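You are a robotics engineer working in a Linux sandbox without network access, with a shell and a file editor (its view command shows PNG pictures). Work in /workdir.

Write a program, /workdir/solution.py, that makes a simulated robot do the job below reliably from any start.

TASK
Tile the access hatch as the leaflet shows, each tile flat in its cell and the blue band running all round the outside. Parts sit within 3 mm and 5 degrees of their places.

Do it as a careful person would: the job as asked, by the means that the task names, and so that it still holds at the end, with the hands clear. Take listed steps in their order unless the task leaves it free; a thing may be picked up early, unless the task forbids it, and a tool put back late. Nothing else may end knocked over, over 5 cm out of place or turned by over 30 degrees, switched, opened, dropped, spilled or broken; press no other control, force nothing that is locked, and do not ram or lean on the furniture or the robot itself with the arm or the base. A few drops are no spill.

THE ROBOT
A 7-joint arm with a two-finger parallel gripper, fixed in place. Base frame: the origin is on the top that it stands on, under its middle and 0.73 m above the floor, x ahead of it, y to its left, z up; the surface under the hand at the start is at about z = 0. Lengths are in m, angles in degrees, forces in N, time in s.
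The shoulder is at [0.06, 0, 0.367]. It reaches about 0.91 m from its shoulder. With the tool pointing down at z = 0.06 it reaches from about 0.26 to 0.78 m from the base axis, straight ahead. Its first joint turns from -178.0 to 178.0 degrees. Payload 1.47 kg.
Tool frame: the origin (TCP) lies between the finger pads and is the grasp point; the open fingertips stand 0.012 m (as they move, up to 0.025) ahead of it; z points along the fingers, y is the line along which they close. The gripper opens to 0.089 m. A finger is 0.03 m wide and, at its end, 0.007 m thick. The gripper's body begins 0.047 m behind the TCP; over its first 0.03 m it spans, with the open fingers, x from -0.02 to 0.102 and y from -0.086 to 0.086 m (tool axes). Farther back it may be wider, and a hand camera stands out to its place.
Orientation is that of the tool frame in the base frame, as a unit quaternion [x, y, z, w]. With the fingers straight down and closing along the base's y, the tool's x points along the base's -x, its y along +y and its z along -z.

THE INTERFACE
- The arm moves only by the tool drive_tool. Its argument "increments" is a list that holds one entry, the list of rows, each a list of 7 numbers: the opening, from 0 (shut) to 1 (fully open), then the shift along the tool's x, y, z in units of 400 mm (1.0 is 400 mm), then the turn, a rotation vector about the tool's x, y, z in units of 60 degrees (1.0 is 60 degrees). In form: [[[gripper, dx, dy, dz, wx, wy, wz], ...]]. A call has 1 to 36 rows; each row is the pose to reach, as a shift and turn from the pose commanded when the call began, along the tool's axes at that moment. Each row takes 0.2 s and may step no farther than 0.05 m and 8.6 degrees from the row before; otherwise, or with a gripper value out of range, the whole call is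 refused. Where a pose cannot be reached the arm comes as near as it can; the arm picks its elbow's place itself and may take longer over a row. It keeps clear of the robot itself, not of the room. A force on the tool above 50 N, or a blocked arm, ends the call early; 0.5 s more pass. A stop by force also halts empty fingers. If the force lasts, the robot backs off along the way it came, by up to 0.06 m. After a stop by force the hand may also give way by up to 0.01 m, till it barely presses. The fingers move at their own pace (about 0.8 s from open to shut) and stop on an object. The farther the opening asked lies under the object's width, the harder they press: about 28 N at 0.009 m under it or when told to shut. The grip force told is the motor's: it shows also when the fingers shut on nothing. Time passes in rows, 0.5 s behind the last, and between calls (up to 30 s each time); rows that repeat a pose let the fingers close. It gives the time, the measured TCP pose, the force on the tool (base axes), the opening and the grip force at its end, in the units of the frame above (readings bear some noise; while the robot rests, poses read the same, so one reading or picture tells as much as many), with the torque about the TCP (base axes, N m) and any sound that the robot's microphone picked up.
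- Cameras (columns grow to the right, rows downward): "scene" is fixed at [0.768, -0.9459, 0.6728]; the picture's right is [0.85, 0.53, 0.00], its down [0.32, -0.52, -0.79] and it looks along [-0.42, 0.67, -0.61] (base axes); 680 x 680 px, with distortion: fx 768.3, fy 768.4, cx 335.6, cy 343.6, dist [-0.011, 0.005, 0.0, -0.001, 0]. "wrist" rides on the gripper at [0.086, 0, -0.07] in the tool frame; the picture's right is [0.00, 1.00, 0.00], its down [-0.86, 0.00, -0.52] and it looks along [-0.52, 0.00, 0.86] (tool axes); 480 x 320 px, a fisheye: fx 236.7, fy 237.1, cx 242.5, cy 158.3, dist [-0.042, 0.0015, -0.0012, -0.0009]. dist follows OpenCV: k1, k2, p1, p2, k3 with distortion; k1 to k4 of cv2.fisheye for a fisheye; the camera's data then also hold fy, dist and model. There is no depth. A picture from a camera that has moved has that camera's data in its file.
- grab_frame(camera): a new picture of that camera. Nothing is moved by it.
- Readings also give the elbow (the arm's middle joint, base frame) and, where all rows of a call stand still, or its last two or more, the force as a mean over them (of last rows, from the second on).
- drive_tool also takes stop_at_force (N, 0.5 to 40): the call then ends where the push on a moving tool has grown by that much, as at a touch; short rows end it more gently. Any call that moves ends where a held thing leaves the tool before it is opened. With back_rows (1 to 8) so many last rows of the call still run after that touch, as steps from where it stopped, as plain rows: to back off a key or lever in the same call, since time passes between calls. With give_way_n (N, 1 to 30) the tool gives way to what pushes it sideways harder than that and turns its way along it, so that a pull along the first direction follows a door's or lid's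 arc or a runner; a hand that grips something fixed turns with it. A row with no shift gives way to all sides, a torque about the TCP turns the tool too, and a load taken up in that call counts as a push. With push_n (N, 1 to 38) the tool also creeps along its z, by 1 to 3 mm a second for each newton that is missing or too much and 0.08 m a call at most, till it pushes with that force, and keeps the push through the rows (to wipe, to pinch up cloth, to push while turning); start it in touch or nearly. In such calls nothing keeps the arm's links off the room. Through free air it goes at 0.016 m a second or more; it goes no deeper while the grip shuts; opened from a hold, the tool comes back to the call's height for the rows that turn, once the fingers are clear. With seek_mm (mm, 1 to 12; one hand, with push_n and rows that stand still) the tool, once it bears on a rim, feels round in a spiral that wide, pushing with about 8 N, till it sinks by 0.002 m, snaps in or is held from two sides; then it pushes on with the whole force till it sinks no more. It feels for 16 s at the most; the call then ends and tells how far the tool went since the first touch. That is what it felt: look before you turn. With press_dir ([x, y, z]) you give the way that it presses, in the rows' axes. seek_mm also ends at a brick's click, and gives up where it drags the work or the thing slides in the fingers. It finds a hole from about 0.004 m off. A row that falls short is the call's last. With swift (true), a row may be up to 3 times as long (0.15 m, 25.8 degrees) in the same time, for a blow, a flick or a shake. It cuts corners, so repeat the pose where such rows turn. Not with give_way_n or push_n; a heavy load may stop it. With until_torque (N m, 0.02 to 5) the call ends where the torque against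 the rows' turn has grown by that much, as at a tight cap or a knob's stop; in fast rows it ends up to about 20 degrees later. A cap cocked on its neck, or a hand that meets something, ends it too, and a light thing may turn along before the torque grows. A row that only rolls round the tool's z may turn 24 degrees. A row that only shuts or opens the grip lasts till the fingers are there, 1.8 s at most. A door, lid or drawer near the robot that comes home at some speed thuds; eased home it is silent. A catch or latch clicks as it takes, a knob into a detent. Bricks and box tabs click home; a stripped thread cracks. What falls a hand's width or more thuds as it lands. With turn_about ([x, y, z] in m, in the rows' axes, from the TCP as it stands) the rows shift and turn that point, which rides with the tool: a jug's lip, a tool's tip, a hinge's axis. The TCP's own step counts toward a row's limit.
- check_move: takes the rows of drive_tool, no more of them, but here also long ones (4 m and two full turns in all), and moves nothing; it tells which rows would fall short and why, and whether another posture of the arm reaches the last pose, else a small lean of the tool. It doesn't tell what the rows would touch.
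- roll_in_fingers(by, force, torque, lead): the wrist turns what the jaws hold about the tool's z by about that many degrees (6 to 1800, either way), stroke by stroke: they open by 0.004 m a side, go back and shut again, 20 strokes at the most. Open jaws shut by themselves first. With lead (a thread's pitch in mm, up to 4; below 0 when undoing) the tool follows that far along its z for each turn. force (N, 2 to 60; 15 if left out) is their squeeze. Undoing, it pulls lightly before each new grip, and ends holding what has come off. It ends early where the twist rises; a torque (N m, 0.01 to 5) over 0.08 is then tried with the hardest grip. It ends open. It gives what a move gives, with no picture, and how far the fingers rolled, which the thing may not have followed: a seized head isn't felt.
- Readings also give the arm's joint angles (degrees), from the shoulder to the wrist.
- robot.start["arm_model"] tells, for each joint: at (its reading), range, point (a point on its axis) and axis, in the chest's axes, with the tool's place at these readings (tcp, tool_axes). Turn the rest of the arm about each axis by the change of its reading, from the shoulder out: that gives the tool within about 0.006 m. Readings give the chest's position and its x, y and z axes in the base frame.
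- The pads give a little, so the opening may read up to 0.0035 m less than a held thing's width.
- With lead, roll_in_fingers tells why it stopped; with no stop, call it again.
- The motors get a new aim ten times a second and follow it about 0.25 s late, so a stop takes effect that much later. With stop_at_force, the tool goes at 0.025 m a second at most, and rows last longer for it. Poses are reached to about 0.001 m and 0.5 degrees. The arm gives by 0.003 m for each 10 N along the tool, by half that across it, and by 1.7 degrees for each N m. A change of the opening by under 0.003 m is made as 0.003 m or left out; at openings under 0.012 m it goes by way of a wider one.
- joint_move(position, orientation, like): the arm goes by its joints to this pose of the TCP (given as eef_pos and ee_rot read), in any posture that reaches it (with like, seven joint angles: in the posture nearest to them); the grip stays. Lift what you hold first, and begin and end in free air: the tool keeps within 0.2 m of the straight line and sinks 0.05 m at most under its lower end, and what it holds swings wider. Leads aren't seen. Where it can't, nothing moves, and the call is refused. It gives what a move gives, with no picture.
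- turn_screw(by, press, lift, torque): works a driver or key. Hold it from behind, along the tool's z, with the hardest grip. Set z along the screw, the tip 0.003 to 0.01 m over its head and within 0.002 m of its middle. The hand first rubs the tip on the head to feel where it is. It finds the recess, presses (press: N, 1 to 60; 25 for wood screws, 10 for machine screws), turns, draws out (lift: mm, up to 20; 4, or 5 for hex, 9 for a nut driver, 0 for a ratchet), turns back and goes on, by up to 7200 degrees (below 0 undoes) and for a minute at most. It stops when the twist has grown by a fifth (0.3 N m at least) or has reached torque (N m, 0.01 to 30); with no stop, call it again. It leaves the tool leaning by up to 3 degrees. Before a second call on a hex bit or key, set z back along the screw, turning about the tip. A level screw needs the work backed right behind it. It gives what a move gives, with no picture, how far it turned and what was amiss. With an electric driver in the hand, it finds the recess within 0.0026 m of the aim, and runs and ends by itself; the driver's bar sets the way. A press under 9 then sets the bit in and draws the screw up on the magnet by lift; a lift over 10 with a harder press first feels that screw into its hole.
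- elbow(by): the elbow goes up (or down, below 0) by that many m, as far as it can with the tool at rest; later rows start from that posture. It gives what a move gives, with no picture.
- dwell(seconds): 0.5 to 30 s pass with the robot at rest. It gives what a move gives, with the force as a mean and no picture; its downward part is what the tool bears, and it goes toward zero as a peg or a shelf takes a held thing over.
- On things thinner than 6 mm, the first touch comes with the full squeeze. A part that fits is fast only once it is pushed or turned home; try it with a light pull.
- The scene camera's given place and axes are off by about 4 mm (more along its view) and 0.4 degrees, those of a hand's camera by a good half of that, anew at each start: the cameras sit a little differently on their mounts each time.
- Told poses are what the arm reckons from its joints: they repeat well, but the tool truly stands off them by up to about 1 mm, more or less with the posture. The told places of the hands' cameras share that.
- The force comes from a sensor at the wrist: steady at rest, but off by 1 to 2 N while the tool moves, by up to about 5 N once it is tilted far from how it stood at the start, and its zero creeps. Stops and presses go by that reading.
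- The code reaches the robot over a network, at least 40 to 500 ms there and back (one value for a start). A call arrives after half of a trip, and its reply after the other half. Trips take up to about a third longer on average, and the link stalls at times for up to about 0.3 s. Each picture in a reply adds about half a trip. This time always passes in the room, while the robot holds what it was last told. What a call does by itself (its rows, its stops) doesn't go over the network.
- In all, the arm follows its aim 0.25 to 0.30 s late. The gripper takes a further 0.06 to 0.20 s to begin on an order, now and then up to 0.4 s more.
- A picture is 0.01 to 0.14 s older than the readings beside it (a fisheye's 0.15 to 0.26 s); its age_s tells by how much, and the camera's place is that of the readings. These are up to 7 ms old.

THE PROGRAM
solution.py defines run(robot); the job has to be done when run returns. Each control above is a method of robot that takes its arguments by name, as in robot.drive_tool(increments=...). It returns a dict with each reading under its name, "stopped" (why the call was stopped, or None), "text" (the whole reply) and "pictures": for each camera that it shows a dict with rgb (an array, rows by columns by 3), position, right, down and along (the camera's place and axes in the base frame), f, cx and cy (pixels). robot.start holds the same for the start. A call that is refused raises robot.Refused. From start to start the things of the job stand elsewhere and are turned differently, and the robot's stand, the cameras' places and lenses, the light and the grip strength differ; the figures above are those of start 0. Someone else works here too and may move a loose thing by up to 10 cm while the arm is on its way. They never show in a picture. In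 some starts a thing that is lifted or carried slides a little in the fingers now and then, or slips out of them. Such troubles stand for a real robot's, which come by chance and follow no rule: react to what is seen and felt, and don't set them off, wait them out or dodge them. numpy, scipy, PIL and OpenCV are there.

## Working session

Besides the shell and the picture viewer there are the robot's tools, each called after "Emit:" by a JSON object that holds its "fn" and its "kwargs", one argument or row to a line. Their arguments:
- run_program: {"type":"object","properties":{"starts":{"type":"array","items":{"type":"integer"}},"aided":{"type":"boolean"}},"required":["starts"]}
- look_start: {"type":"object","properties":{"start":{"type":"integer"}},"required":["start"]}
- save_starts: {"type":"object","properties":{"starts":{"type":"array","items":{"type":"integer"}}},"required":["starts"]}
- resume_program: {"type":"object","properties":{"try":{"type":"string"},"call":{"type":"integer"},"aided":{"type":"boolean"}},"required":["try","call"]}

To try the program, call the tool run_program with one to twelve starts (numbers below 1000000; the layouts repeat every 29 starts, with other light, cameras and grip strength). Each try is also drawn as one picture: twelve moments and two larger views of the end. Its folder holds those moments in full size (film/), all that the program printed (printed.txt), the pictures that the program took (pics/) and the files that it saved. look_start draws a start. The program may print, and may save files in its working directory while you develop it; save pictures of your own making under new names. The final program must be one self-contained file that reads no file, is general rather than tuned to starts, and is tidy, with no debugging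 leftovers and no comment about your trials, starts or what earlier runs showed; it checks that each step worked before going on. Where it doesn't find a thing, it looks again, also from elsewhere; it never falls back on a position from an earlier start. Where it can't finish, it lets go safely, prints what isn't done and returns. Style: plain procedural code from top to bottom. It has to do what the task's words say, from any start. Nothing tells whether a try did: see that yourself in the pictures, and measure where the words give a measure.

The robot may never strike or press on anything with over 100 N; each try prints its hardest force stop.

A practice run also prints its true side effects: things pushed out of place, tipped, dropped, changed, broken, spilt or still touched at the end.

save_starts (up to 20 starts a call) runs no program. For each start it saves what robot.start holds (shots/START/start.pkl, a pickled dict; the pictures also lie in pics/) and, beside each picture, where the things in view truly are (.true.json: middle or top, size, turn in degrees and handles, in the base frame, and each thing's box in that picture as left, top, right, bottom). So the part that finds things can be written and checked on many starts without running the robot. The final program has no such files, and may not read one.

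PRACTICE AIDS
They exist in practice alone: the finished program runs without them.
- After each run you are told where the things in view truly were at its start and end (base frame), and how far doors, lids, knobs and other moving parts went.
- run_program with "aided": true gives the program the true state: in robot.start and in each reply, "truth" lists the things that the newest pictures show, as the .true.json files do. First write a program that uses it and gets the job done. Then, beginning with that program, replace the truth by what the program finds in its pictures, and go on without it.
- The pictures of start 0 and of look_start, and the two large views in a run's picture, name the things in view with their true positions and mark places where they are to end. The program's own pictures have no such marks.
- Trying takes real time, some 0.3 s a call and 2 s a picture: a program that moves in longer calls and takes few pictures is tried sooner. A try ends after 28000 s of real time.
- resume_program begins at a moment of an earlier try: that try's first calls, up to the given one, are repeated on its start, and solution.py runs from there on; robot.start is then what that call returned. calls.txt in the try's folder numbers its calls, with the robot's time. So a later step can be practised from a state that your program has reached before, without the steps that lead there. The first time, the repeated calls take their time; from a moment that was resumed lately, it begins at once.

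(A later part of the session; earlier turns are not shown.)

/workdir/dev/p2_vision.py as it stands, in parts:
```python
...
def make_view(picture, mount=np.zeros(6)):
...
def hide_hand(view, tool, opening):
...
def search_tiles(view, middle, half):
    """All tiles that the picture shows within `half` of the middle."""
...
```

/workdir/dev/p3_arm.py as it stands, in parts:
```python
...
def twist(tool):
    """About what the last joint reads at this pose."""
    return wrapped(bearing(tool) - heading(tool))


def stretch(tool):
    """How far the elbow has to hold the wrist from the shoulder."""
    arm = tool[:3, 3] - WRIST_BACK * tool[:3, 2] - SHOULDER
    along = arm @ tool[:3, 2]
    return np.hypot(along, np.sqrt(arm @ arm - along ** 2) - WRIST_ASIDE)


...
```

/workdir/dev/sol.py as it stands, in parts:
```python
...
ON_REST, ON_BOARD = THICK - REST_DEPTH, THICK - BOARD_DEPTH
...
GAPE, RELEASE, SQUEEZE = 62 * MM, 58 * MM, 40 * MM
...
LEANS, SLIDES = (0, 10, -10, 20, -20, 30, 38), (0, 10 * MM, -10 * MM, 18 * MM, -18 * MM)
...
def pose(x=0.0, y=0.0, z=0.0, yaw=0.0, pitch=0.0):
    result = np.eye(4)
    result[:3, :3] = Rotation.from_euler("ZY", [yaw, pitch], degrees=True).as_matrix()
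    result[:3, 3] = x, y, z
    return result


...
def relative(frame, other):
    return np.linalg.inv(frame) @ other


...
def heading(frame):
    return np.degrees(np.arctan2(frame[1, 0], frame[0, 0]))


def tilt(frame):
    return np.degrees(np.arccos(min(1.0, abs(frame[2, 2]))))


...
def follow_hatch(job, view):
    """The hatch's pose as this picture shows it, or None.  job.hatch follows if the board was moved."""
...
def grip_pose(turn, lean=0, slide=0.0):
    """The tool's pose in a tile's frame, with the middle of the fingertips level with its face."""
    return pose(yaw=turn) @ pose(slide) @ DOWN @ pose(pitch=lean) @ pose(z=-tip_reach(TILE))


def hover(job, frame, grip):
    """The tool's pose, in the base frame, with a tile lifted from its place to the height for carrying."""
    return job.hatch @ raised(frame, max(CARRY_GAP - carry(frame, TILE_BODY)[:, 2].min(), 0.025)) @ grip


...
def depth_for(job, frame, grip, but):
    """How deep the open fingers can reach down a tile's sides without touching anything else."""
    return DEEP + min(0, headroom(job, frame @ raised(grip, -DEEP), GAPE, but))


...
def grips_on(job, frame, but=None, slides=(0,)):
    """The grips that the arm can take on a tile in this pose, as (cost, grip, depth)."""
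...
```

Emit:
{"fn": "run_program", "kwargs": {
  "starts": [1015,2034,3053,1016,2035,3054,1017,2036,3055,1018,2052,3071]
}}

```text
start 1015: the program ran to its end; ended at 588 s after 320 calls; force stops 0; side effects: none; picture: runs/018_start1015/film.png
truly, at the start (base frame, m): corner tile middle [0.354, -0.021, 0.023], turned -135.0 degrees; corner tile middle [0.286, -0.272, 0.023], turned 46.0 degrees; corner tile middle [0.537, -0.445, 0.023], turned -137.0 degrees; corner tile middle [0.598, -0.506, 0.023], turned 47.0 degrees; border tile middle [0.293, -0.081, 0.023], turned -45.0 degrees; border tile middle [0.658, -0.325, 0.023], turned 137.0 degrees; border tile middle [0.293, 0.039, 0.023], turned -132.0 degrees; border tile middle [0.718, -0.385, 0.023], turned 133.0 degrees; border tile middle [0.233, -0.021, 0.023], turned 45.0 degrees; border tile middle [0.346, -0.332, 0.023], turned 134.0 degrees; border tile middle [0.173, -0.081, 0.023], turned -137.0 degrees; border tile middle [0.658, -0.445, 0.023], turned 137.0 degrees; flower tile middle [0.598, -0.385, 0.023], turned -137.0 degrees; flower tile middle [0.233, -0.141, 0.023], turned -135.0 degrees; star tile middle [0.407, -0.392, 0.023], turned 132.0 degrees; tile hatch job board middle [0.414, -0.265, 0.009], turned -45.0 degrees
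truly, at the end (base frame, m): corner tile middle [0.421, -0.101, 0.024], turned -45.0 degrees; corner tile middle [0.342, -0.18, 0.024], turned 45.0 degrees; corner tile middle [0.579, -0.258, 0.024], turned -135.0 degrees; corner tile middle [0.499, -0.337, 0.024], turned 135.0 degrees; border tile middle [0.499, -0.18, 0.024], turned -45.0 degrees; border tile middle [0.381, -0.141, 0.024], turned 45.0 degrees; border tile middle [0.46, -0.141, 0.024], turned -45.0 degrees; border tile middle [0.459, -0.298, 0.024], turned 135.0 degrees; border tile middle [0.42, -0.258, 0.024], turned 135.0 degrees; border tile middle [0.538, -0.219, 0.024], turned -45.0 degrees; border tile middle [0.381, -0.219, 0.024], turned 135.0 degrees; border tile middle [0.538, -0.298, 0.024], turned -135.0 degrees; flower tile middle [0.499, -0.259, 0.024], turned -135.0 degrees; flower tile middle [0.421, -0.18, 0.024], turned -135.0 degrees; star tile middle [0.46, -0.219, 0.024], turned -135.0 degrees; tile hatch job board middle [0.414, -0.265, 0.009], turned -45.0 degrees
All fifteen tiles lie in their cells.

start 2034: the program ran to its end; ended at 600 s after 322 calls; force stops 0; side effects: none; picture: runs/018_start2034/film.png
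truly, at the start (base frame, m): corner tile middle [0.354, -0.021, 0.023], turned -135.0 degrees; corner tile middle [0.286, -0.272, 0.023], turned 46.0 degrees; corner tile middle [0.537, -0.445, 0.023], turned -137.0 degrees; corner tile middle [0.598, -0.506, 0.023], turned 47.0 degrees; border tile middle [0.293, -0.081, 0.023], turned -45.0 degrees; border tile middle [0.658, -0.325, 0.023], turned 137.0 degrees; border tile middle [0.293, 0.039, 0.023], turned -132.0 degrees; border tile middle [0.718, -0.385, 0.023], turned 133.0 degrees; border tile middle [0.233, -0.021, 0.023], turned 45.0 degrees; border tile middle [0.346, -0.332, 0.023], turned 134.0 degrees; border tile middle [0.173, -0.081, 0.023], turned -137.0 degrees; border tile middle [0.658, -0.445, 0.023], turned 137.0 degrees; flower tile middle [0.598, -0.385, 0.023], turned -137.0 degrees; flower tile middle [0.233, -0.141, 0.023], turned -135.0 degrees; star tile middle [0.407, -0.392, 0.023], turned 132.0 degrees; tile hatch job board middle [0.414, -0.265, 0.009], turned -45.0 degrees
truly, at the end (base frame, m): corner tile middle [0.421, -0.102, 0.024], turned -45.0 degrees; corner tile middle [0.342, -0.18, 0.024], turned 45.0 degrees; corner tile middle [0.578, -0.259, 0.024], turned -135.0 degrees; corner tile middle [0.498, -0.337, 0.024], turned 135.0 degrees; border tile middle [0.499, -0.18, 0.024], turned -45.0 degrees; border tile middle [0.381, -0.141, 0.024], turned 45.0 degrees; border tile middle [0.46, -0.141, 0.024], turned -45.0 degrees; border tile middle [0.46, -0.297, 0.024], turned 134.0 degrees; border tile middle [0.42, -0.258, 0.024], turned 135.0 degrees; border tile middle [0.538, -0.22, 0.024], turned -45.0 degrees; border tile middle [0.381, -0.219, 0.024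], turned 135.0 degrees; border tile middle [0.538, -0.297, 0.024], turned -135.0 degrees; flower tile middle [0.499, -0.258, 0.024], turned -136.0 degrees; flower tile middle [0.421, -0.18, 0.024], turned -135.0 degrees; star tile middle [0.46, -0.219, 0.024], turned -135.0 degrees; tile hatch job board middle [0.414, -0.265, 0.009], turned -45.0 degrees
All fifteen tiles lie in their cells.

start 3053: the program ran to its end; ended at 560 s after 340 calls; force stops 0; side effects: none; picture: runs/018_start3053/film.png
truly, at the start (base frame, m): corner tile middle [0.354, -0.021, 0.023], turned -135.0 degrees; corner tile middle [0.286, -0.272, 0.023], turned 46.0 degrees; corner tile middle [0.537, -0.446, 0.023], turned -137.0 degrees; corner tile middle [0.597, -0.506, 0.023], turned 47.0 degrees; border tile middle [0.293, -0.081, 0.023], turned -45.0 degrees; border tile middle [0.658, -0.325, 0.023], turned 137.0 degrees; border tile middle [0.293, 0.039, 0.023], turned -132.0 degrees; border tile middle [0.718, -0.386, 0.023], turned 133.0 degrees; border tile middle [0.233, -0.021, 0.023], turned 45.0 degrees; border tile middle [0.346, -0.332, 0.023], turned 134.0 degrees; border tile middle [0.173, -0.081, 0.023], turned -137.0 degrees; border tile middle [0.658, -0.446, 0.023], turned 137.0 degrees; flower tile middle [0.597, -0.386, 0.023], turned -137.0 degrees; flower tile middle [0.233, -0.141, 0.023], turned -135.0 degrees; star tile middle [0.407, -0.393, 0.023], turned 132.0 degrees; tile hatch job board middle [0.414, -0.265, 0.009], turned -45.0 degrees
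truly, at the end (base frame, m): corner tile middle [0.42, -0.101, 0.024], turned -45.0 degrees; corner tile middle [0.341, -0.18, 0.024], turned 45.0 degrees; corner tile middle [0.578, -0.258, 0.024], turned -135.0 degrees; corner tile middle [0.499, -0.337, 0.024], turned 135.0 degrees; border tile middle [0.499, -0.18, 0.024], turned -45.0 degrees; border tile middle [0.382, -0.141, 0.024], turned 45.0 degrees; border tile middle [0.46, -0.14, 0.024], turned -45.0 degrees; border tile middle [0.459, -0.297, 0.024], turned 135.0 degrees; border tile middle [0.421, -0.258, 0.024], turned 135.0 degrees; border tile middle [0.538, -0.219, 0.024], turned -44.0 degrees; border tile middle [0.381, -0.219, 0.024], turned 135.0 degrees; border tile middle [0.538, -0.298, 0.024], turned -135.0 degrees; flower tile middle [0.499, -0.258, 0.024], turned -135.0 degrees; flower tile middle [0.421, -0.18, 0.024], turned -134.0 degrees; star tile middle [0.46, -0.219, 0.024], turned -135.0 degrees; tile hatch job board middle [0.414, -0.265, 0.009], turned -45.0 degrees
Looking round again: a tile slipped out.
All fifteen tiles lie in their cells.

start 1016: the program ran to its end; ended at 581 s after 335 calls; force stops 0; side effects: none; picture: runs/018_start1016/film.png
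truly, at the start (base frame, m): corner tile middle [0.354, -0.092, 0.023], turned -135.0 degrees; corner tile middle [0.286, -0.343, 0.023], turned 46.0 degrees; corner tile middle [0.537, -0.516, 0.023], turned -137.0 degrees; corner tile middle [0.597, -0.576, 0.023], turned 47.0 degrees; border tile middle [0.293, -0.152, 0.023], turned -45.0 degrees; border tile middle [0.658, -0.396, 0.023], turned 137.0 degrees; border tile middle [0.293, -0.032, 0.023], turned -132.0 degrees; border tile middle [0.718, -0.456, 0.023], turned 133.0 degrees; border tile middle [0.233, -0.092, 0.023], turned 45.0 degrees; border tile middle [0.346, -0.403, 0.023], turned 134.0 degrees; border tile middle [0.173, -0.152, 0.023], turned -137.0 degrees; border tile middle [0.657, -0.516, 0.023], turned 137.0 degrees; flower tile middle [0.597, -0.456, 0.023], turned -137.0 degrees; flower tile middle [0.233, -0.212, 0.023], turned -135.0 degrees; star tile middle [0.406, -0.463, 0.023], turned 132.0 degrees; tile hatch job board middle [0.414, -0.336, 0.009], turned -45.0 degrees
truly, at the end (base frame, m): corner tile middle [0.421, -0.172, 0.024], turned -46.0 degrees; corner tile middle [0.577, -0.33, 0.024], turned -135.0 degrees; corner tile middle [0.341, -0.25, 0.024], turned 45.0 degrees; corner tile middle [0.499, -0.409, 0.024], turned 135.0 degrees; border tile middle [0.499, -0.251, 0.024], turned -45.0 degrees; border tile middle [0.381, -0.211, 0.024], turned 45.0 degrees; border tile middle [0.46, -0.212, 0.024], turned -45.0 degrees; border tile middle [0.459, -0.368, 0.024], turned 135.0 degrees; border tile middle [0.538, -0.369, 0.024], turned -135.0 degrees; border tile middle [0.538, -0.29, 0.024], turned -45.0 degrees; border tile middle [0.42, -0.33, 0.024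], turned 135.0 degrees; border tile middle [0.381, -0.29, 0.024], turned 135.0 degrees; flower tile middle [0.499, -0.33, 0.024], turned -136.0 degrees; flower tile middle [0.42, -0.251, 0.024], turned -136.0 degrees; star tile middle [0.46, -0.289, 0.024], turned -135.0 degrees; tile hatch job board middle [0.414, -0.336, 0.009], turned -45.0 degrees
All fifteen tiles lie in their cells.

start 2035: the program ran to its end; ended at 655 s after 364 calls; force stops 0; side effects: none; picture: runs/018_start2035/film.png
truly, at the start (base frame, m): corner tile middle [0.354, -0.092, 0.023], turned -135.0 degrees; corner tile middle [0.286, -0.343, 0.023], turned 46.0 degrees; corner tile middle [0.537, -0.516, 0.023], turned -137.0 degrees; corner tile middle [0.597, -0.576, 0.023], turned 47.0 degrees; border tile middle [0.293, -0.152, 0.023], turned -45.0 degrees; border tile middle [0.658, -0.396, 0.023], turned 137.0 degrees; border tile middle [0.293, -0.032, 0.023], turned -132.0 degrees; border tile middle [0.718, -0.456, 0.023], turned 133.0 degrees; border tile middle [0.233, -0.092, 0.023], turned 45.0 degrees; border tile middle [0.346, -0.403, 0.023], turned 134.0 degrees; border tile middle [0.173, -0.152, 0.023], turned -137.0 degrees; border tile middle [0.657, -0.516, 0.023], turned 137.0 degrees; flower tile middle [0.597, -0.456, 0.023], turned -137.0 degrees; flower tile middle [0.233, -0.212, 0.023], turned -135.0 degrees; star tile middle [0.406, -0.463, 0.023], turned 132.0 degrees; leaflet middle [0.613, -0.137, 0.133], turned -45.0 degrees
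truly, at the end (base frame, m): corner tile middle [0.421, -0.172, 0.024], turned -45.0 degrees; corner tile middle [0.577, -0.33, 0.024], turned -134.0 degrees; corner tile middle [0.342, -0.25, 0.024], turned 45.0 degrees; corner tile middle [0.498, -0.408, 0.024], turned 135.0 degrees; border tile middle [0.499, -0.251, 0.024], turned -45.0 degrees; border tile middle [0.381, -0.211, 0.024], turned 45.0 degrees; border tile middle [0.46, -0.211, 0.024], turned -45.0 degrees; border tile middle [0.459, -0.369, 0.024], turned 135.0 degrees; border tile middle [0.538, -0.369, 0.024], turned -135.0 degrees; border tile middle [0.538, -0.29, 0.024], turned -46.0 degrees; border tile middle [0.42, -0.329, 0.024], turned 135.0 degrees; border tile middle [0.381, -0.29, 0.024], turned 135.0 degrees; flower tile middle [0.499, -0.329, 0.024], turned -135.0 degrees; flower tile middle [0.42, -0.25, 0.024], turned -135.0 degrees; star tile middle [0.459, -0.29, 0.024], turned -45.0 degrees; tile hatch job board middle [0.414, -0.336, 0.009], turned -45.0 degrees
Looking round again: a tile slipped out.
All fifteen tiles lie in their cells.

start 3054: the program ran to its end; ended at 796 s after 388 calls; force stops 0; side effects: none; picture: runs/018_start3054/film.png
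truly, at the start (base frame, m): corner tile middle [0.354, -0.092, 0.023], turned -135.0 degrees; corner tile middle [0.286, -0.343, 0.023], turned 46.0 degrees; corner tile middle [0.537, -0.516, 0.023], turned -137.0 degrees; corner tile middle [0.597, -0.576, 0.023], turned 47.0 degrees; border tile middle [0.293, -0.152, 0.023], turned -45.0 degrees; border tile middle [0.658, -0.396, 0.023], turned 137.0 degrees; border tile middle [0.293, -0.032, 0.023], turned -132.0 degrees; border tile middle [0.718, -0.456, 0.023], turned 133.0 degrees; border tile middle [0.233, -0.092, 0.023], turned 45.0 degrees; border tile middle [0.346, -0.403, 0.023], turned 134.0 degrees; border tile middle [0.173, -0.152, 0.023], turned -137.0 degrees; border tile middle [0.657, -0.516, 0.023], turned 137.0 degrees; flower tile middle [0.597, -0.456, 0.023], turned -137.0 degrees; flower tile middle [0.233, -0.212, 0.023], turned -135.0 degrees; star tile middle [0.406, -0.463, 0.023], turned 132.0 degrees; leaflet middle [0.613, -0.137, 0.133], turned -45.0 degrees
truly, at the end (base frame, m): corner tile middle [0.42, -0.172, 0.024], turned -45.0 degrees; corner tile middle [0.578, -0.328, 0.024], turned -135.0 degrees; corner tile middle [0.342, -0.251, 0.024], turned 45.0 degrees; corner tile middle [0.499, -0.408, 0.024], turned 135.0 degrees; border tile middle [0.499, -0.251, 0.024], turned -45.0 degrees; border tile middle [0.381, -0.212, 0.024], turned 45.0 degrees; border tile middle [0.46, -0.212, 0.024], turned -45.0 degrees; border tile middle [0.718, -0.456, 0.023], turned 133.0 degrees; border tile middle [0.539, -0.369, 0.024], turned -135.0 degrees; border tile middle [0.538, -0.291, 0.024], turned -45.0 degrees; border tile middle [0.42, -0.33, 0.024], turned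 135.0 degrees; border tile middle [0.381, -0.29, 0.024], turned 135.0 degrees; flower tile middle [0.499, -0.33, 0.024], turned -135.0 degrees; flower tile middle [0.42, -0.251, 0.024], turned -135.0 degrees; star tile middle [0.46, -0.291, 0.024], turned -135.0 degrees; tile hatch job board middle [0.414, -0.336, 0.009], turned -45.0 degrees
Looking round again: a tile slipped out.
Looking round again: no tile for the next step can be taken.
Looking round again: no tile for the next step can be taken.
Looking round again: no tile for the next step can be taken.
Looking round again: no tile for the next step can be taken.
Looking round again: no tile for the next step can be taken.
Looking round again: no tile for the next step can be taken.
Looking round again: no tile for the next step can be taken.
Looking round again: no tile for the next step can be taken.
Looking round again: no tile for the next step can be taken.
Looking round again: no tile for the next step can be taken.
Looking round again: no tile for the next step can be taken.
Not finished: too many tries came to nothing. Cells not done (column, row): [(1, -1)]

start 1017: the program ran to its end; ended at 568 s after 336 calls; force stops 0; side effects: none; picture: runs/018_start1017/film.png
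truly, at the start (base frame, m): corner tile middle [0.389, 0.014, 0.023], turned -135.0 degrees; corner tile middle [0.322, -0.237, 0.023], turned 46.0 degrees; corner tile middle [0.573, -0.41, 0.023], turned -137.0 degrees; corner tile middle [0.633, -0.47, 0.023], turned 47.0 degrees; border tile middle [0.329, -0.046, 0.023], turned -45.0 degrees; border tile middle [0.693, -0.29, 0.023], turned 137.0 degrees; border tile middle [0.329, 0.074, 0.023], turned -132.0 degrees; border tile middle [0.753, -0.35, 0.023], turned 133.0 degrees; border tile middle [0.269, 0.014, 0.023], turned 45.0 degrees; border tile middle [0.382, -0.297, 0.023], turned 134.0 degrees; border tile middle [0.209, -0.046, 0.023], turned -137.0 degrees; border tile middle [0.693, -0.41, 0.023], turned 137.0 degrees; flower tile middle [0.633, -0.35, 0.023], turned -137.0 degrees; flower tile middle [0.269, -0.106, 0.023], turned -135.0 degrees; star tile middle [0.442, -0.357, 0.023], turned 132.0 degrees; tile hatch job board middle [0.449, -0.23, 0.009], turned -45.0 degrees
truly, at the end (base frame, m): corner tile middle [0.378, -0.144, 0.024], turned 45.0 degrees; corner tile middle [0.456, -0.066, 0.024], turned -45.0 degrees; corner tile middle [0.613, -0.223, 0.024], turned -135.0 degrees; corner tile middle [0.535, -0.302, 0.024], turned 135.0 degrees; border tile middle [0.534, -0.144, 0.024], turned -45.0 degrees; border tile middle [0.417, -0.105, 0.024], turned 45.0 degrees; border tile middle [0.574, -0.184, 0.024], turned -44.0 degrees; border tile middle [0.494, -0.262, 0.024], turned 136.0 degrees; border tile middle [0.573, -0.263, 0.024], turned -135.0 degrees; border tile middle [0.495, -0.105, 0.024], turned -45.0 degrees; border tile middle [0.416, -0.184, 0.024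], turned 136.0 degrees; border tile middle [0.456, -0.223, 0.024], turned 135.0 degrees; flower tile middle [0.535, -0.223, 0.024], turned -135.0 degrees; flower tile middle [0.457, -0.145, 0.024], turned -135.0 degrees; star tile middle [0.496, -0.184, 0.024], turned -135.0 degrees; tile hatch job board middle [0.449, -0.23, 0.009], turned -45.0 degrees
All fifteen tiles lie in their cells.

start 2036: the program ran to its end; ended at 566 s after 341 calls; force stops 0; side effects: none; picture: runs/018_start2036/film.png
truly, at the start (base frame, m): corner tile middle [0.389, 0.014, 0.023], turned -135.0 degrees; corner tile middle [0.322, -0.237, 0.023], turned 46.0 degrees; corner tile middle [0.573, -0.41, 0.023], turned -137.0 degrees; corner tile middle [0.633, -0.47, 0.023], turned 47.0 degrees; border tile middle [0.329, -0.046, 0.023], turned -45.0 degrees; border tile middle [0.693, -0.29, 0.023], turned 137.0 degrees; border tile middle [0.329, 0.074, 0.023], turned -132.0 degrees; border tile middle [0.753, -0.35, 0.023], turned 133.0 degrees; border tile middle [0.269, 0.014, 0.023], turned 45.0 degrees; border tile middle [0.382, -0.297, 0.023], turned 134.0 degrees; border tile middle [0.209, -0.046, 0.023], turned -137.0 degrees; border tile middle [0.693, -0.41, 0.023], turned 137.0 degrees; flower tile middle [0.633, -0.35, 0.023], turned -137.0 degrees; flower tile middle [0.269, -0.106, 0.023], turned -135.0 degrees; star tile middle [0.442, -0.357, 0.023], turned 132.0 degrees; hatch panel middle [0.495, -0.184, 0.019], turned -45.0 degrees
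truly, at the end (base frame, m): corner tile middle [0.377, -0.145, 0.024], turned 45.0 degrees; corner tile middle [0.456, -0.066, 0.024], turned -45.0 degrees; corner tile middle [0.613, -0.224, 0.024], turned -135.0 degrees; corner tile middle [0.534, -0.302, 0.024], turned 135.0 degrees; border tile middle [0.534, -0.144, 0.024], turned -46.0 degrees; border tile middle [0.573, -0.263, 0.024], turned -135.0 degrees; border tile middle [0.573, -0.184, 0.024], turned -45.0 degrees; border tile middle [0.494, -0.263, 0.024], turned 135.0 degrees; border tile middle [0.416, -0.106, 0.024], turned 45.0 degrees; border tile middle [0.495, -0.106, 0.024], turned -45.0 degrees; border tile middle [0.416, -0.184, 0.024], turned 134.0 degrees; border tile middle [0.455, -0.224, 0.024], turned 135.0 degrees; flower tile middle [0.534, -0.224, 0.024], turned -135.0 degrees; flower tile middle [0.455, -0.145, 0.024], turned -135.0 degrees; star tile middle [0.495, -0.184, 0.024], turned -135.0 degrees; tile hatch job board middle [0.449, -0.23, 0.009], turned -45.0 degrees
All fifteen tiles lie in their cells.

start 3055: the program ran to its end; ended at 677 s after 339 calls; force stops 0; side effects: none; picture: runs/018_start3055/film.png
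truly, at the start (base frame, m): corner tile middle [0.389, 0.014, 0.023], turned -135.0 degrees; corner tile middle [0.322, -0.237, 0.023], turned 46.0 degrees; corner tile middle [0.573, -0.41, 0.023], turned -137.0 degrees; corner tile middle [0.633, -0.47, 0.023], turned 47.0 degrees; border tile middle [0.329, -0.046, 0.023], turned -45.0 degrees; border tile middle [0.693, -0.29, 0.023], turned 137.0 degrees; border tile middle [0.329, 0.074, 0.023], turned -132.0 degrees; border tile middle [0.753, -0.35, 0.023], turned 133.0 degrees; border tile middle [0.269, 0.014, 0.023], turned 45.0 degrees; border tile middle [0.382, -0.297, 0.023], turned 134.0 degrees; border tile middle [0.209, -0.046, 0.023], turned -137.0 degrees; border tile middle [0.693, -0.41, 0.023], turned 137.0 degrees; flower tile middle [0.633, -0.35, 0.023], turned -137.0 degrees; flower tile middle [0.269, -0.106, 0.023], turned -135.0 degrees; star tile middle [0.442, -0.357, 0.023], turned 132.0 degrees; tile hatch job board middle [0.449, -0.23, 0.009], turned -45.0 degrees
truly, at the end (base frame, m): corner tile middle [0.377, -0.144, 0.024], turned 45.0 degrees; corner tile middle [0.456, -0.066, 0.024], turned -45.0 degrees; corner tile middle [0.613, -0.223, 0.024], turned -135.0 degrees; corner tile middle [0.534, -0.302, 0.024], turned 135.0 degrees; border tile middle [0.535, -0.145, 0.024], turned -45.0 degrees; border tile middle [0.574, -0.263, 0.024], turned -135.0 degrees; border tile middle [0.574, -0.183, 0.024], turned -45.0 degrees; border tile middle [0.495, -0.262, 0.024], turned 135.0 degrees; border tile middle [0.417, -0.105, 0.024], turned 45.0 degrees; border tile middle [0.495, -0.106, 0.024], turned -45.0 degrees; border tile middle [0.416, -0.184, 0.024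], turned 135.0 degrees; border tile middle [0.456, -0.223, 0.024], turned 135.0 degrees; flower tile middle [0.534, -0.223, 0.024], turned -135.0 degrees; flower tile middle [0.456, -0.145, 0.024], turned -135.0 degrees; star tile middle [0.495, -0.183, 0.024], turned -135.0 degrees; tile hatch job board middle [0.449, -0.23, 0.009], turned -45.0 degrees
All fifteen tiles lie in their cells.

start 1018: the program ran to its end; ended at 713 s after 404 calls; force stops 0; side effects: none; picture: runs/018_start1018/film.png
truly, at the start (base frame, m): corner tile middle [0.165, 0.435, 0.023], turned -90.0 degrees; corner tile middle [0.295, 0.21, 0.023], turned 91.0 degrees; corner tile middle [0.595, 0.265, 0.023], turned -92.0 degrees; corner tile middle [0.68, 0.265, 0.023], turned 92.0 degrees; border tile middle [0.165, 0.35, 0.023], turned 0.0 degrees; border tile middle [0.595, 0.435, 0.023], turned -178.0 degrees; border tile middle [0.08, 0.435, 0.023], turned -87.0 degrees; border tile middle [0.68, 0.435, 0.023], turned 178.0 degrees; border tile middle [0.08, 0.35, 0.023], turned 90.0 degrees; border tile middle [0.38, 0.21, 0.023], turned 179.0 degrees; border tile middle [0.08, 0.265, 0.023], turned -92.0 degrees; border tile middle [0.68, 0.35, 0.023], turned -178.0 degrees; flower tile middle [0.595, 0.35, 0.023], turned -92.0 degrees; flower tile middle [0.165, 0.265, 0.023], turned -90.0 degrees; star tile middle [0.465, 0.21, 0.023], turned 178.0 degrees; hatch panel middle [0.38, 0.37, 0.019], turned 0.0 degrees
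truly, at the end (base frame, m): corner tile middle [0.492, 0.315, 0.024], turned 180.0 degrees; corner tile middle [0.269, 0.426, 0.024], turned 0.0 degrees; corner tile middle [0.491, 0.426, 0.024], turned -90.0 degrees; corner tile middle [0.269, 0.315, 0.024], turned 90.0 degrees; border tile middle [0.38, 0.426, 0.024], turned 0.0 degrees; border tile middle [0.491, 0.37, 0.024], turned -90.0 degrees; border tile middle [0.38, 0.315, 0.024], turned -180.0 degrees; border tile middle [0.435, 0.314, 0.024], turned -180.0 degrees; border tile middle [0.435, 0.426, 0.024], turned 1.0 degrees; border tile middle [0.269, 0.37, 0.024], turned 90.0 degrees; border tile middle [0.325, 0.426, 0.024], turned 0.0 degrees; border tile middle [0.324, 0.314, 0.024], turned 180.0 degrees; flower tile middle [0.436, 0.371, 0.024], turned -90.0 degrees; flower tile middle [0.325, 0.37, 0.024], turned -90.0 degrees; star tile middle [0.38, 0.371, 0.024], turned -90.0 degrees; tile hatch job board middle [0.38, 0.305, 0.009], turned 0.0 degrees
Looking round again: a tile slipped out.
Looking round again: a tile slipped out.
Looking round again: a tile slipped out.
Looking round again: a tile slipped out.
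All fifteen tiles lie in their cells.

start 2052: the program ran to its end; ended at 670 s after 329 calls; force stops 0; side effects: none; picture: runs/018_start2052/film.png
truly, at the start (base frame, m): corner tile middle [0.165, 0.435, 0.023], turned -90.0 degrees; corner tile middle [0.295, 0.21, 0.023], turned 91.0 degrees; corner tile middle [0.595, 0.265, 0.023], turned -92.0 degrees; corner tile middle [0.68, 0.265, 0.023], turned 92.0 degrees; border tile middle [0.165, 0.35, 0.023], turned 0.0 degrees; border tile middle [0.595, 0.435, 0.023], turned -178.0 degrees; border tile middle [0.08, 0.435, 0.023], turned -87.0 degrees; border tile middle [0.68, 0.435, 0.023], turned 178.0 degrees; border tile middle [0.08, 0.35, 0.023], turned 90.0 degrees; border tile middle [0.38, 0.21, 0.023], turned 179.0 degrees; border tile middle [0.08, 0.265, 0.023], turned -92.0 degrees; border tile middle [0.68, 0.35, 0.023], turned -178.0 degrees; flower tile middle [0.595, 0.35, 0.023], turned -92.0 degrees; flower tile middle [0.165, 0.265, 0.023], turned -90.0 degrees; star tile middle [0.465, 0.21, 0.023], turned 178.0 degrees; leaflet middle [0.38, 0.587, 0.133], turned 0.0 degrees
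truly, at the end (base frame, m): corner tile middle [0.491, 0.314, 0.024], turned -180.0 degrees; corner tile middle [0.269, 0.426, 0.024], turned 0.0 degrees; corner tile middle [0.491, 0.426, 0.024], turned -90.0 degrees; corner tile middle [0.269, 0.315, 0.024], turned 90.0 degrees; border tile middle [0.379, 0.427, 0.024], turned 0.0 degrees; border tile middle [0.269, 0.37, 0.024], turned 90.0 degrees; border tile middle [0.38, 0.314, 0.024], turned 180.0 degrees; border tile middle [0.435, 0.315, 0.024], turned 180.0 degrees; border tile middle [0.325, 0.426, 0.024], turned 0.0 degrees; border tile middle [0.435, 0.425, 0.024], turned 0.0 degrees; border tile middle [0.491, 0.37, 0.024], turned -90.0 degrees; border tile middle [0.325, 0.314, 0.024], turned 180.0 degrees; flower tile middle [0.435, 0.37, 0.024], turned -90.0 degrees; flower tile middle [0.325, 0.37, 0.024], turned -90.0 degrees; star tile middle [0.379, 0.371, 0.024], turned -90.0 degrees; tile hatch job board middle [0.38, 0.305, 0.009], turned 0.0 degrees
Looking round again: a tile slipped out.
Looking round again: a tile slipped out.
Looking round again: a tile slipped out.
All fifteen tiles lie in their cells.

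start 3071: the program ran to its end; ended at 539 s after 309 calls; force stops 0; side effects: none; picture: runs/018_start3071/film.png
truly, at the start (base frame, m): corner tile middle [0.165, 0.435, 0.023], turned -90.0 degrees; corner tile middle [0.295, 0.21, 0.023], turned 91.0 degrees; corner tile middle [0.595, 0.265, 0.023], turned -92.0 degrees; corner tile middle [0.68, 0.265, 0.023], turned 92.0 degrees; border tile middle [0.165, 0.35, 0.023], turned 0.0 degrees; border tile middle [0.595, 0.435, 0.023], turned -178.0 degrees; border tile middle [0.08, 0.435, 0.023], turned -87.0 degrees; border tile middle [0.68, 0.435, 0.023], turned 178.0 degrees; border tile middle [0.08, 0.35, 0.023], turned 90.0 degrees; border tile middle [0.38, 0.21, 0.023], turned 179.0 degrees; border tile middle [0.08, 0.265, 0.023], turned -92.0 degrees; border tile middle [0.68, 0.35, 0.023], turned -178.0 degrees; flower tile middle [0.595, 0.35, 0.023], turned -92.0 degrees; flower tile middle [0.165, 0.265, 0.023], turned -90.0 degrees; star tile middle [0.465, 0.21, 0.023], turned 178.0 degrees; leaflet middle [0.38, 0.587, 0.133], turned 0.0 degrees
truly, at the end (base frame, m): corner tile middle [0.492, 0.314, 0.024], turned -180.0 degrees; corner tile middle [0.269, 0.426, 0.024], turned 0.0 degrees; corner tile middle [0.491, 0.425, 0.024], turned -90.0 degrees; corner tile middle [0.269, 0.314, 0.024], turned 90.0 degrees; border tile middle [0.38, 0.426, 0.024], turned 0.0 degrees; border tile middle [0.269, 0.37, 0.024], turned 90.0 degrees; border tile middle [0.38, 0.314, 0.024], turned 180.0 degrees; border tile middle [0.436, 0.315, 0.024], turned 180.0 degrees; border tile middle [0.325, 0.426, 0.024], turned 0.0 degrees; border tile middle [0.436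, 0.426, 0.024], turned 0.0 degrees; border tile middle [0.491, 0.37, 0.024], turned -90.0 degrees; border tile middle [0.324, 0.315, 0.024], turned -180.0 degrees; flower tile middle [0.436, 0.37, 0.024], turned -90.0 degrees; flower tile middle [0.325, 0.37, 0.024], turned -180.0 degrees; star tile middle [0.38, 0.37, 0.024], turned -90.0 degrees; tile hatch job board middle [0.38, 0.305, 0.009], turned 0.0 degrees
All fifteen tiles lie in their cells.
```

```bash
cd /workdir; ls runs/018_start3054 runs/018_start3054/pics | tr '\n' ' ' | cut -c1-3500; echo; sed -n '270,388p' runs/018_start3054/calls.txt | tr '\n' ';' | sed 's/ s / /g'
```

```text
runs/018_start3054: calls.txt film film.png pics printed.txt solution.py  runs/018_start3054/pics: 000_scene.json 000_scene.png 000_wrist.json 000_wrist.png 005_wrist.json 005_wrist.png 009_wrist.json 009_wrist.png 013_wrist.json 013_wrist.png 026_wrist.json 026_wrist.png 029_wrist.json 029_wrist.png 033_wrist.json 033_wrist.png 037_wrist.json 037_wrist.png 046_wrist.json 046_wrist.png 055_wrist.json 055_wrist.png 059_wrist.json 059_wrist.png 074_wrist.json 074_wrist.png 078_wrist.json 078_wrist.png 081_wrist.json 081_wrist.png 090_wrist.json 090_wrist.png 093_wrist.json 093_wrist.png 102_wrist.json 102_wrist.png 110_wrist.json 110_wrist.png 113_wrist.json 113_wrist.png 122_wrist.json 122_wrist.png 130_wrist.json 130_wrist.png 133_wrist.json 133_wrist.png 141_wrist.json 141_wrist.png 149_wrist.json 149_wrist.png 152_wrist.json 152_wrist.png 160_wrist.json 160_wrist.png 169_wrist.json 169_wrist.png 173_wrist.json 173_wrist.png 181_wrist.json 181_wrist.png 188_wrist.json 188_wrist.png 192_wrist.json 192_wrist.png 199_wrist.json 199_wrist.png 207_wrist.json 207_wrist.png 210_wrist.json 210_wrist.png 218_wrist.json 218_wrist.png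 225_wrist.json 225_wrist.png 229_wrist.json 229_wrist.png 236_wrist.json 236_wrist.png 244_wrist.json 244_wrist.png 247_wrist.json 247_wrist.png 255_wrist.json 255_wrist.png 262_wrist.json 262_wrist.png 266_wrist.json 266_wrist.png 279_wrist.json 279_wrist.png 282_wrist.json 282_wrist.png 289_wrist.json 289_wrist.png 297_wrist.json 297_wrist.png 300_wrist.json 300_wrist.png 307_wrist.json 307_wrist.png 315_wrist.json 315_wrist.png 318_wrist.json 318_wrist.png 331_wrist.json 331_wrist.png 334_wrist.json 334_wrist.png 341_wrist.json 341_wrist.png 349_wrist.json 349_wrist.png 354_wrist.json 354_wrist.png 357_wrist.json 357_wrist.png 363_wrist.json 363_wrist.png 366_wrist.json 366_wrist.png 371_wrist.json 371_wrist.png 375_wrist.json 375_wrist.png 380_wrist.json 380_wrist.png 383_wrist.json 383_wrist.png 389_wrist.json 389_wrist.png 392_wrist.json 392_wrist.png 397_wrist.json 397_wrist.png 400_wrist.json 400_wrist.png 406_wrist.json 406_wrist.png 409_wrist.json 409_wrist.png 414_wrist.json 414_wrist.png 418_wrist.json 418_wrist.png 423_wrist.json 423_wrist.png 426_wrist.json 426_wrist.png 431_wrist.json 431_wrist.png 435_wrist.json 435_wrist.png 

270 505.4 drive_tool;271 507.2 drive_tool;272 508.4 drive_tool;273 508.5 grab_frame;274 508.9 check_move;275 514.1 drive_tool;276 514.4 grab_frame;277 516.2 drive_tool;278 519.0 drive_tool;279 520.5 drive_tool;280 522.5 drive_tool;281 523.0 check_move;282 526.2 drive_tool;283 528.8 drive_tool;284 531.9 drive_tool;285 533.4 drive_tool;286 535.4 drive_tool;287 536.6 drive_tool;288 536.8 grab_frame;289 537.2 check_move;290 539.7 drive_tool;291 540.0 grab_frame;292 541.8 drive_tool;293 544.6 drive_tool;294 546.1 drive_tool;295 548.1 drive_tool;296 548.3 check_move;297 551.1 drive_tool;298 551.3 grab_frame;299 553.7 drive_tool;300 555.9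 drive_tool;301 558.3 drive_tool;302 559.7 drive_tool;303 561.5 drive_tool;304 562.7 drive_tool;305 562.9 grab_frame;306 564.6 drive_tool;307 565.8 drive_tool;308 566.0 check_move;309 570.1 drive_tool;310 570.3 grab_frame;311 573.8 check_move;312 580.4 drive_tool;313 580.6 grab_frame;314 585.4 drive_tool;315 586.5 drive_tool;316 586.8 check_move;317 593.3 drive_tool;318 593.5 grab_frame;319 596.7 check_move;320 603.3 drive_tool;321 603.5 grab_frame;322 608.6 drive_tool;323 609.7 drive_tool;324 610.0 check_move;325 616.5 drive_tool;326 616.8 grab_frame;327 620.1 check_move;328 626.7 drive_tool;329 626.9 grab_frame;330 631.8 drive_tool;331 632.9 drive_tool;332 633.2 check_move;333 639.8 drive_tool;334 639.9 grab_frame;335 643.2 check_move;336 649.8 drive_tool;337 650.0 grab_frame;338 654.6 drive_tool;339 655.8 drive_tool;340 656.0 check_move;341 662.6 drive_tool;342 662.8 grab_frame;343 666.3 check_move;344 672.9 drive_tool;345 673.0 grab_frame;346 678.0 drive_tool;347 679.1 drive_tool;348 679.4 check_move;349 686.0 drive_tool;350 686.2 grab_frame;351 689.7 check_move;352 696.2 drive_tool;353 696.4 grab_frame;354 701.3 drive_tool;355 702.5 drive_tool;356 702.7 check_move;357 709.3 drive_tool;358 709.5 grab_frame;359 713.0 check_move;360 719.6 drive_tool;361 719.8 grab_frame;362 724.5 drive_tool;363 725.6 drive_tool;364 725.9 check_move;365 732.4 drive_tool;366 732.6 grab_frame;367 736.0 check_move;368 742.6 drive_tool;369 742.8 grab_frame;370 747.6 drive_tool;371 748.7 drive_tool;372 749.0 check_move;373 755.5 drive_tool;374 755.7 grab_frame;375 758.9 check_move;376 765.5 drive_tool;377 765.7 grab_frame;378 770.4 drive_tool;379 771.6 drive_tool;380 771.8 check_move;381 778.4 drive_tool;382 778.5 grab_frame;383 781.8 check_move;384 788.4 drive_tool;385 788.5 grab_frame;386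 793.1 drive_tool;387 794.3 drive_tool;388 795.9 drive_tool;
```

View /workdir/runs/018_start3054/film.png

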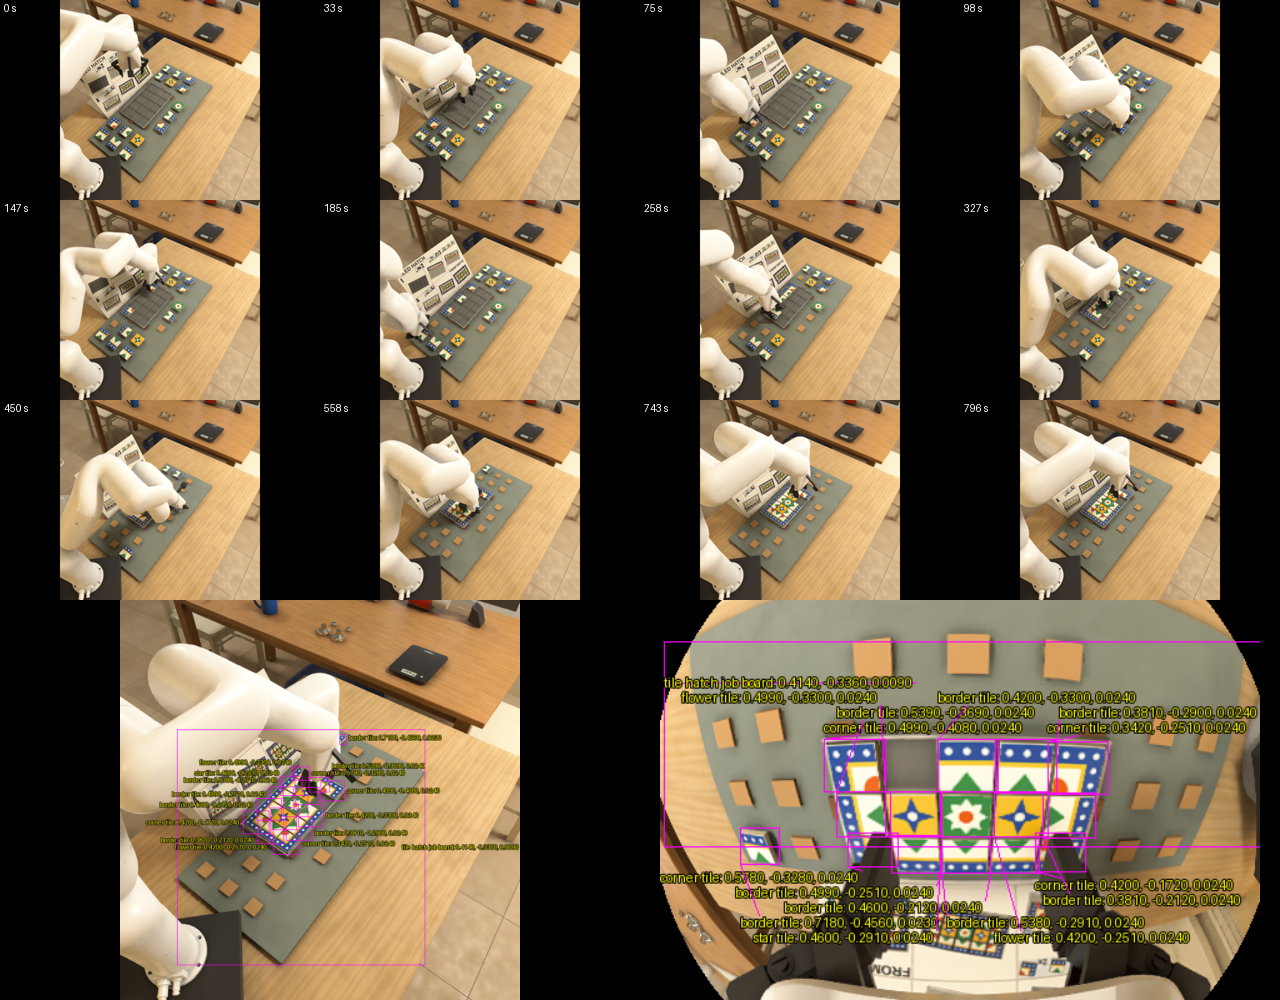

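```bash
cd /workdir; cat runs/018_start3054/pics/009_wrist.json; echo; head -40 runs/018_start3054/calls.txt | tr '\n' ';'; cat > /tmp/r1.py <<'E'
import sys,json,numpy as np,cv2,pickle
from types import SimpleNamespace
sys.path.insert(0,'/workdir/dev'); from sol import *
np.set_printoptions(precision=2,suppress=True)
def P(f): return '(%.1f %.1f %.1f | %.1f t%.1f)' % (*f[:3, 3] * 1e3, heading(f), tilt(f))
def load(n,d='/workdir/runs/018_start3054',mount=np.zeros(6)):
    j=json.load(open(f'{d}/pics/{n:03d}_wrist.json')); j['rgb']=cv2.imread(f'{d}/pics/{n:03d}_wrist.png')[...,::-1]
    for k in ('position','right','down','along'): j[k]=np.array(j[k])
    v=make_view(j,mount)
    R=np.array([[0,1,0],[-0.857,0,-0.515],[-0.515,0,0.857]]); tool=np.eye(4); tool[:3,:3]=np.array([j['right'],j['down'],j['along']]).T@R
    tool[:3,3]=j['position']-tool[:3,:3]@[0.086,0,-0.07]
    hide_hand(v,tool,GAPE); return v
if __name__=='__main__':
    job=SimpleNamespace(hatch=pose(0.46,-0.29,0.029,-45),tiles=[],rests=[])
    for n in (9,13,349,354,357,363,366):
        v=load(n); h=follow_hatch(job,v)
        print(n,P(h))
        for f in search_tiles(v,h,0.46):
            r=relative(h,f.frame)
            if r[0,3]>0.25:
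                print('   ',f.kind,P(r),'dist %.3f'%f.distance,'m %.2f'%f.match, len(list(grips_on(job,r))), len(list(grips_on(job,r,None,SLIDES))))
    r=pose(0.2995,0.065,ON_REST,178)
    for t in (0,90,180,270):
        for l in LEANS:
            g=grip_pose(t,l); print(t,l,'%.3f %.3f'%(stretch(job.hatch@r@g),stretch(hover(job,r,g))),'tw %.0f'%twist(job.hatch@r@g),'depth %.1f'%(depth_for(job,r,g,None)*1e3))
E
python /tmp/r1.py
```

```text
{"position": [0.4036, -0.3489, 0.2789], "right": [-0.708, 0.7061, 0.0053], "down": [0.6052, 0.603, 0.5197], "along": [0.3638, 0.3713, -0.8543], "f": 236.7, "cx": 242.5, "cy": 158.3, "fy": 237.1, "dist": [-0.042, 0.0015, -0.0012, -0.0009], "model": "fisheye", "age_s": 0.192}
1 3.3 s drive_tool;2 10.1 s joint_move;3 11.3 s drive_tool;4 11.5 s grab_frame;5 12.3 s check_move;6 18.7 s drive_tool;7 18.9 s grab_frame;8 21.0 s check_move;9 27.6 s drive_tool;10 27.7 s grab_frame;11 30.5 s check_move;12 33.1 s drive_tool;13 35.0 s drive_tool;14 37.8 s drive_tool;15 42.8 s drive_tool;16 44.9 s drive_tool;17 46.9 s drive_tool;18 47.1 s check_move;19 49.0 s drive_tool;20 49.2 s grab_frame;21 49.5 s check_move;22 53.8 s drive_tool;23 54.0 s grab_frame;24 54.3 s check_move;25 58.5 s drive_tool;26 58.7 s grab_frame;27 63.1 s check_move;28 66.2 s drive_tool;29 66.4 s grab_frame;30 68.3 s drive_tool;31 71.3 s drive_tool;32 72.9 s drive_tool;33 74.9 s drive_tool;34 75.1 s check_move;35 79.1 s drive_tool;36 79.3 s grab_frame;37 81.5 s drive_tool;38 83.7 s drive_tool;39 86.7 s drive_tool;40 88.0 s drive_tool;9 (455.4 -288.9 31.1 | -45.0 t0.5)
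    border (297.8 -20.2 0.2 | -178.1 t0.5) dist 0.388 m 1.00 3 13
    border (297.9 64.1 0.6 | 178.5 t0.9) dist 0.410 m 1.00 1 7
13 (464.0 -288.3 30.1 | -45.1 t0.3)
    border (299.7 -19.7 -0.5 | -178.6 t0.9) dist 0.438 m 1.00 3 13
    border (298.3 65.5 0.6 | 178.1 t0.4) dist 0.407 m 1.00 1 5
    corner (300.0 -104.8 -0.7 | 91.7 t0.2) dist 0.481 m 0.86 3 13
349 (465.1 -298.8 31.0 | -45.0 t0.2)
354 (463.5 -288.7 30.4 | -45.0 t0.4)
    border (297.3 65.2 0.0 | 178.3 t1.1) dist 0.388 m 1.00 1 6Traceback (most recent call last):
  File "/tmp/r1.py", line 17, in <module>
    print(n,P(h))
            ~^^^
  File "/tmp/r1.py", line 5, in P
    def P(f): return '(%.1f %.1f %.1f | %.1f t%.1f)' % (*f[:3, 3] * 1e3, heading(f), tilt(f))
                                                         ~^^^^^^^
TypeError: 'NoneType' object is not subscriptable
```

```bash
cd /workdir; sed -i 's/for n in (9,13,349,354,357,363,366):/for n in (354,363,366,431,435):/; s/print(n,P(h))/print(n,None if h is None else P(h))\n        if h is None: continue/' /tmp/r1.py; python /tmp/r1.py; grep -h "take .* str 0.6[23]" runs/01[15]_start{1,5,9,13}/log.txt 2>/dev/null | cut -c1-190
```

```text
354 (463.5 -288.7 30.4 | -45.0 t0.4)
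    border (296.2 65.2 0.9 | 178.3 t1.3) dist 0.387 m 1.00 1 6
363 (463.2 -288.6 30.6 | -45.0 t0.4)
    border (297.5 65.1 -0.2 | 178.3 t0.9) dist 0.388 m 1.00 1 6
366 (459.2 -285.8 29.4 | -45.4 t1.3)
    border (297.7 61.1 0.7 | 178.9 t1.8) dist 0.453 m 1.00 2 11
431 (463.3 -288.6 30.4 | -45.0 t0.4)
    border (297.4 64.8 -0.0 | 178.1 t1.0) dist 0.389 m 1.00 1 6
435 None
0 0 0.730 0.727 tw -168 depth -371.0
0 10 0.775 0.774 tw -168 depth 9.0
0 -10 0.687 0.684 tw -167 depth -371.0
0 20 0.823 0.821 tw -168 depth 9.0
0 -20 0.650 0.646 tw -167 depth -371.0
0 30 0.871 0.869 tw -168 depth 8.5
0 38 0.908 0.906 tw -168 depth 6.8
90 0 0.730 0.727 tw 102 depth 9.0
90 10 0.741 0.739 tw 103 depth 9.0
90 -10 0.721 0.719 tw 102 depth 9.0
90 20 0.755 0.753 tw 103 depth 9.0
90 -20 0.717 0.714 tw 102 depth 9.0
90 30 0.772 0.770 tw 103 depth -371.0
90 38 0.788 0.784 tw 103 depth -371.0
180 0 0.730 0.727 tw 12 depth 9.0
180 10 0.687 0.684 tw 13 depth 9.0
180 -10 0.775 0.774 tw 12 depth 9.0
180 20 0.650 0.646 tw 13 depth 9.0
180 -20 0.823 0.821 tw 12 depth 9.0
180 30 0.621 0.616 tw 13 depth -371.0
180 38 0.605 0.598 tw 13 depth -371.0
270 0 0.730 0.727 tw -78 depth -371.0
270 10 0.721 0.719 tw -78 depth 9.0
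270 -10 0.741 0.739 tw -77 depth -371.0
270 20 0.717 0.714 tw -78 depth 9.0
270 -20 0.755 0.753 tw -77 depth -371.0
270 30 0.716 0.713 tw -78 depth 8.5
270 38 0.718 0.714 tw -78 depth 6.8
[ 186  355.0] take True flower turn 180 lean 0 slide 0 str 0.633 depth 3.0 w 52.0 F 28.2 q [-35.8, 70.3, -9.7, 48.7, 10.2, 61.9, 3.1] 
[ 203  382.7] take True corner turn 0 lean 0 slide 0 str 0.630 depth 5.0 w 52.0 F 27.8 q [-35.4, 71.8, -25.7, 49.7, 27.3, 63.2, 80.2] 
[ 219  381.8] take True flower turn 180 lean 0 slide 0 str 0.631 depth 3.0 w 52.2 F 27.7 q [-37.6, 69.4, -5.7, 50.0, 6.1, 60.8, 4.6] 
[ 254  444.9] take True corner turn 180 lean 0 slide 0 str 0.631 depth 5.0 w 52.2 F 27.6 q [-55.8, 70.9, 18.2, 49.4, -19.3, 62.1, -83.3] 
[ 188  335.5] take True flower turn 180 lean 0 slide 0 str 0.632 depth 4.2 w 52.0 F 27.7 q [-45.1, 70.3, 10.4, 48.6, -10.9, 61.9, 10.9] 
[ 205  360.8] take True corner turn 0 lean 0 slide 0 str 0.630 depth 6.0 w 52.0 F 27.7 q [-44.0, 68.9, -7.4, 50.9, 8.0, 60.6, 86.6] 
[ 309  526.8] take True border turn 180 lean 20 slide 18 str 0.625 depth 9.0 w 52.0 F 28.0 q [-39.7, 72.4, 11.4, 53.3, -24.7, 35.6, 26.4] 
[ 186  369.3] take True flower turn 180 lean 0 slide 0 str 0.629 depth 4.2 w 51.9 F 28.6 q [-35.8, 69.3, -9.9, 50.8, 10.7, 60.5, 3.0] 
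[ 203  398.5] take True corner turn 0 lean 0 slide 0 str 0.629 depth 6.0 w 51.9 F 27.9 q [-35.6, 71.5, -25.6, 50.7, 27.8, 62.5, 79.6] 
```

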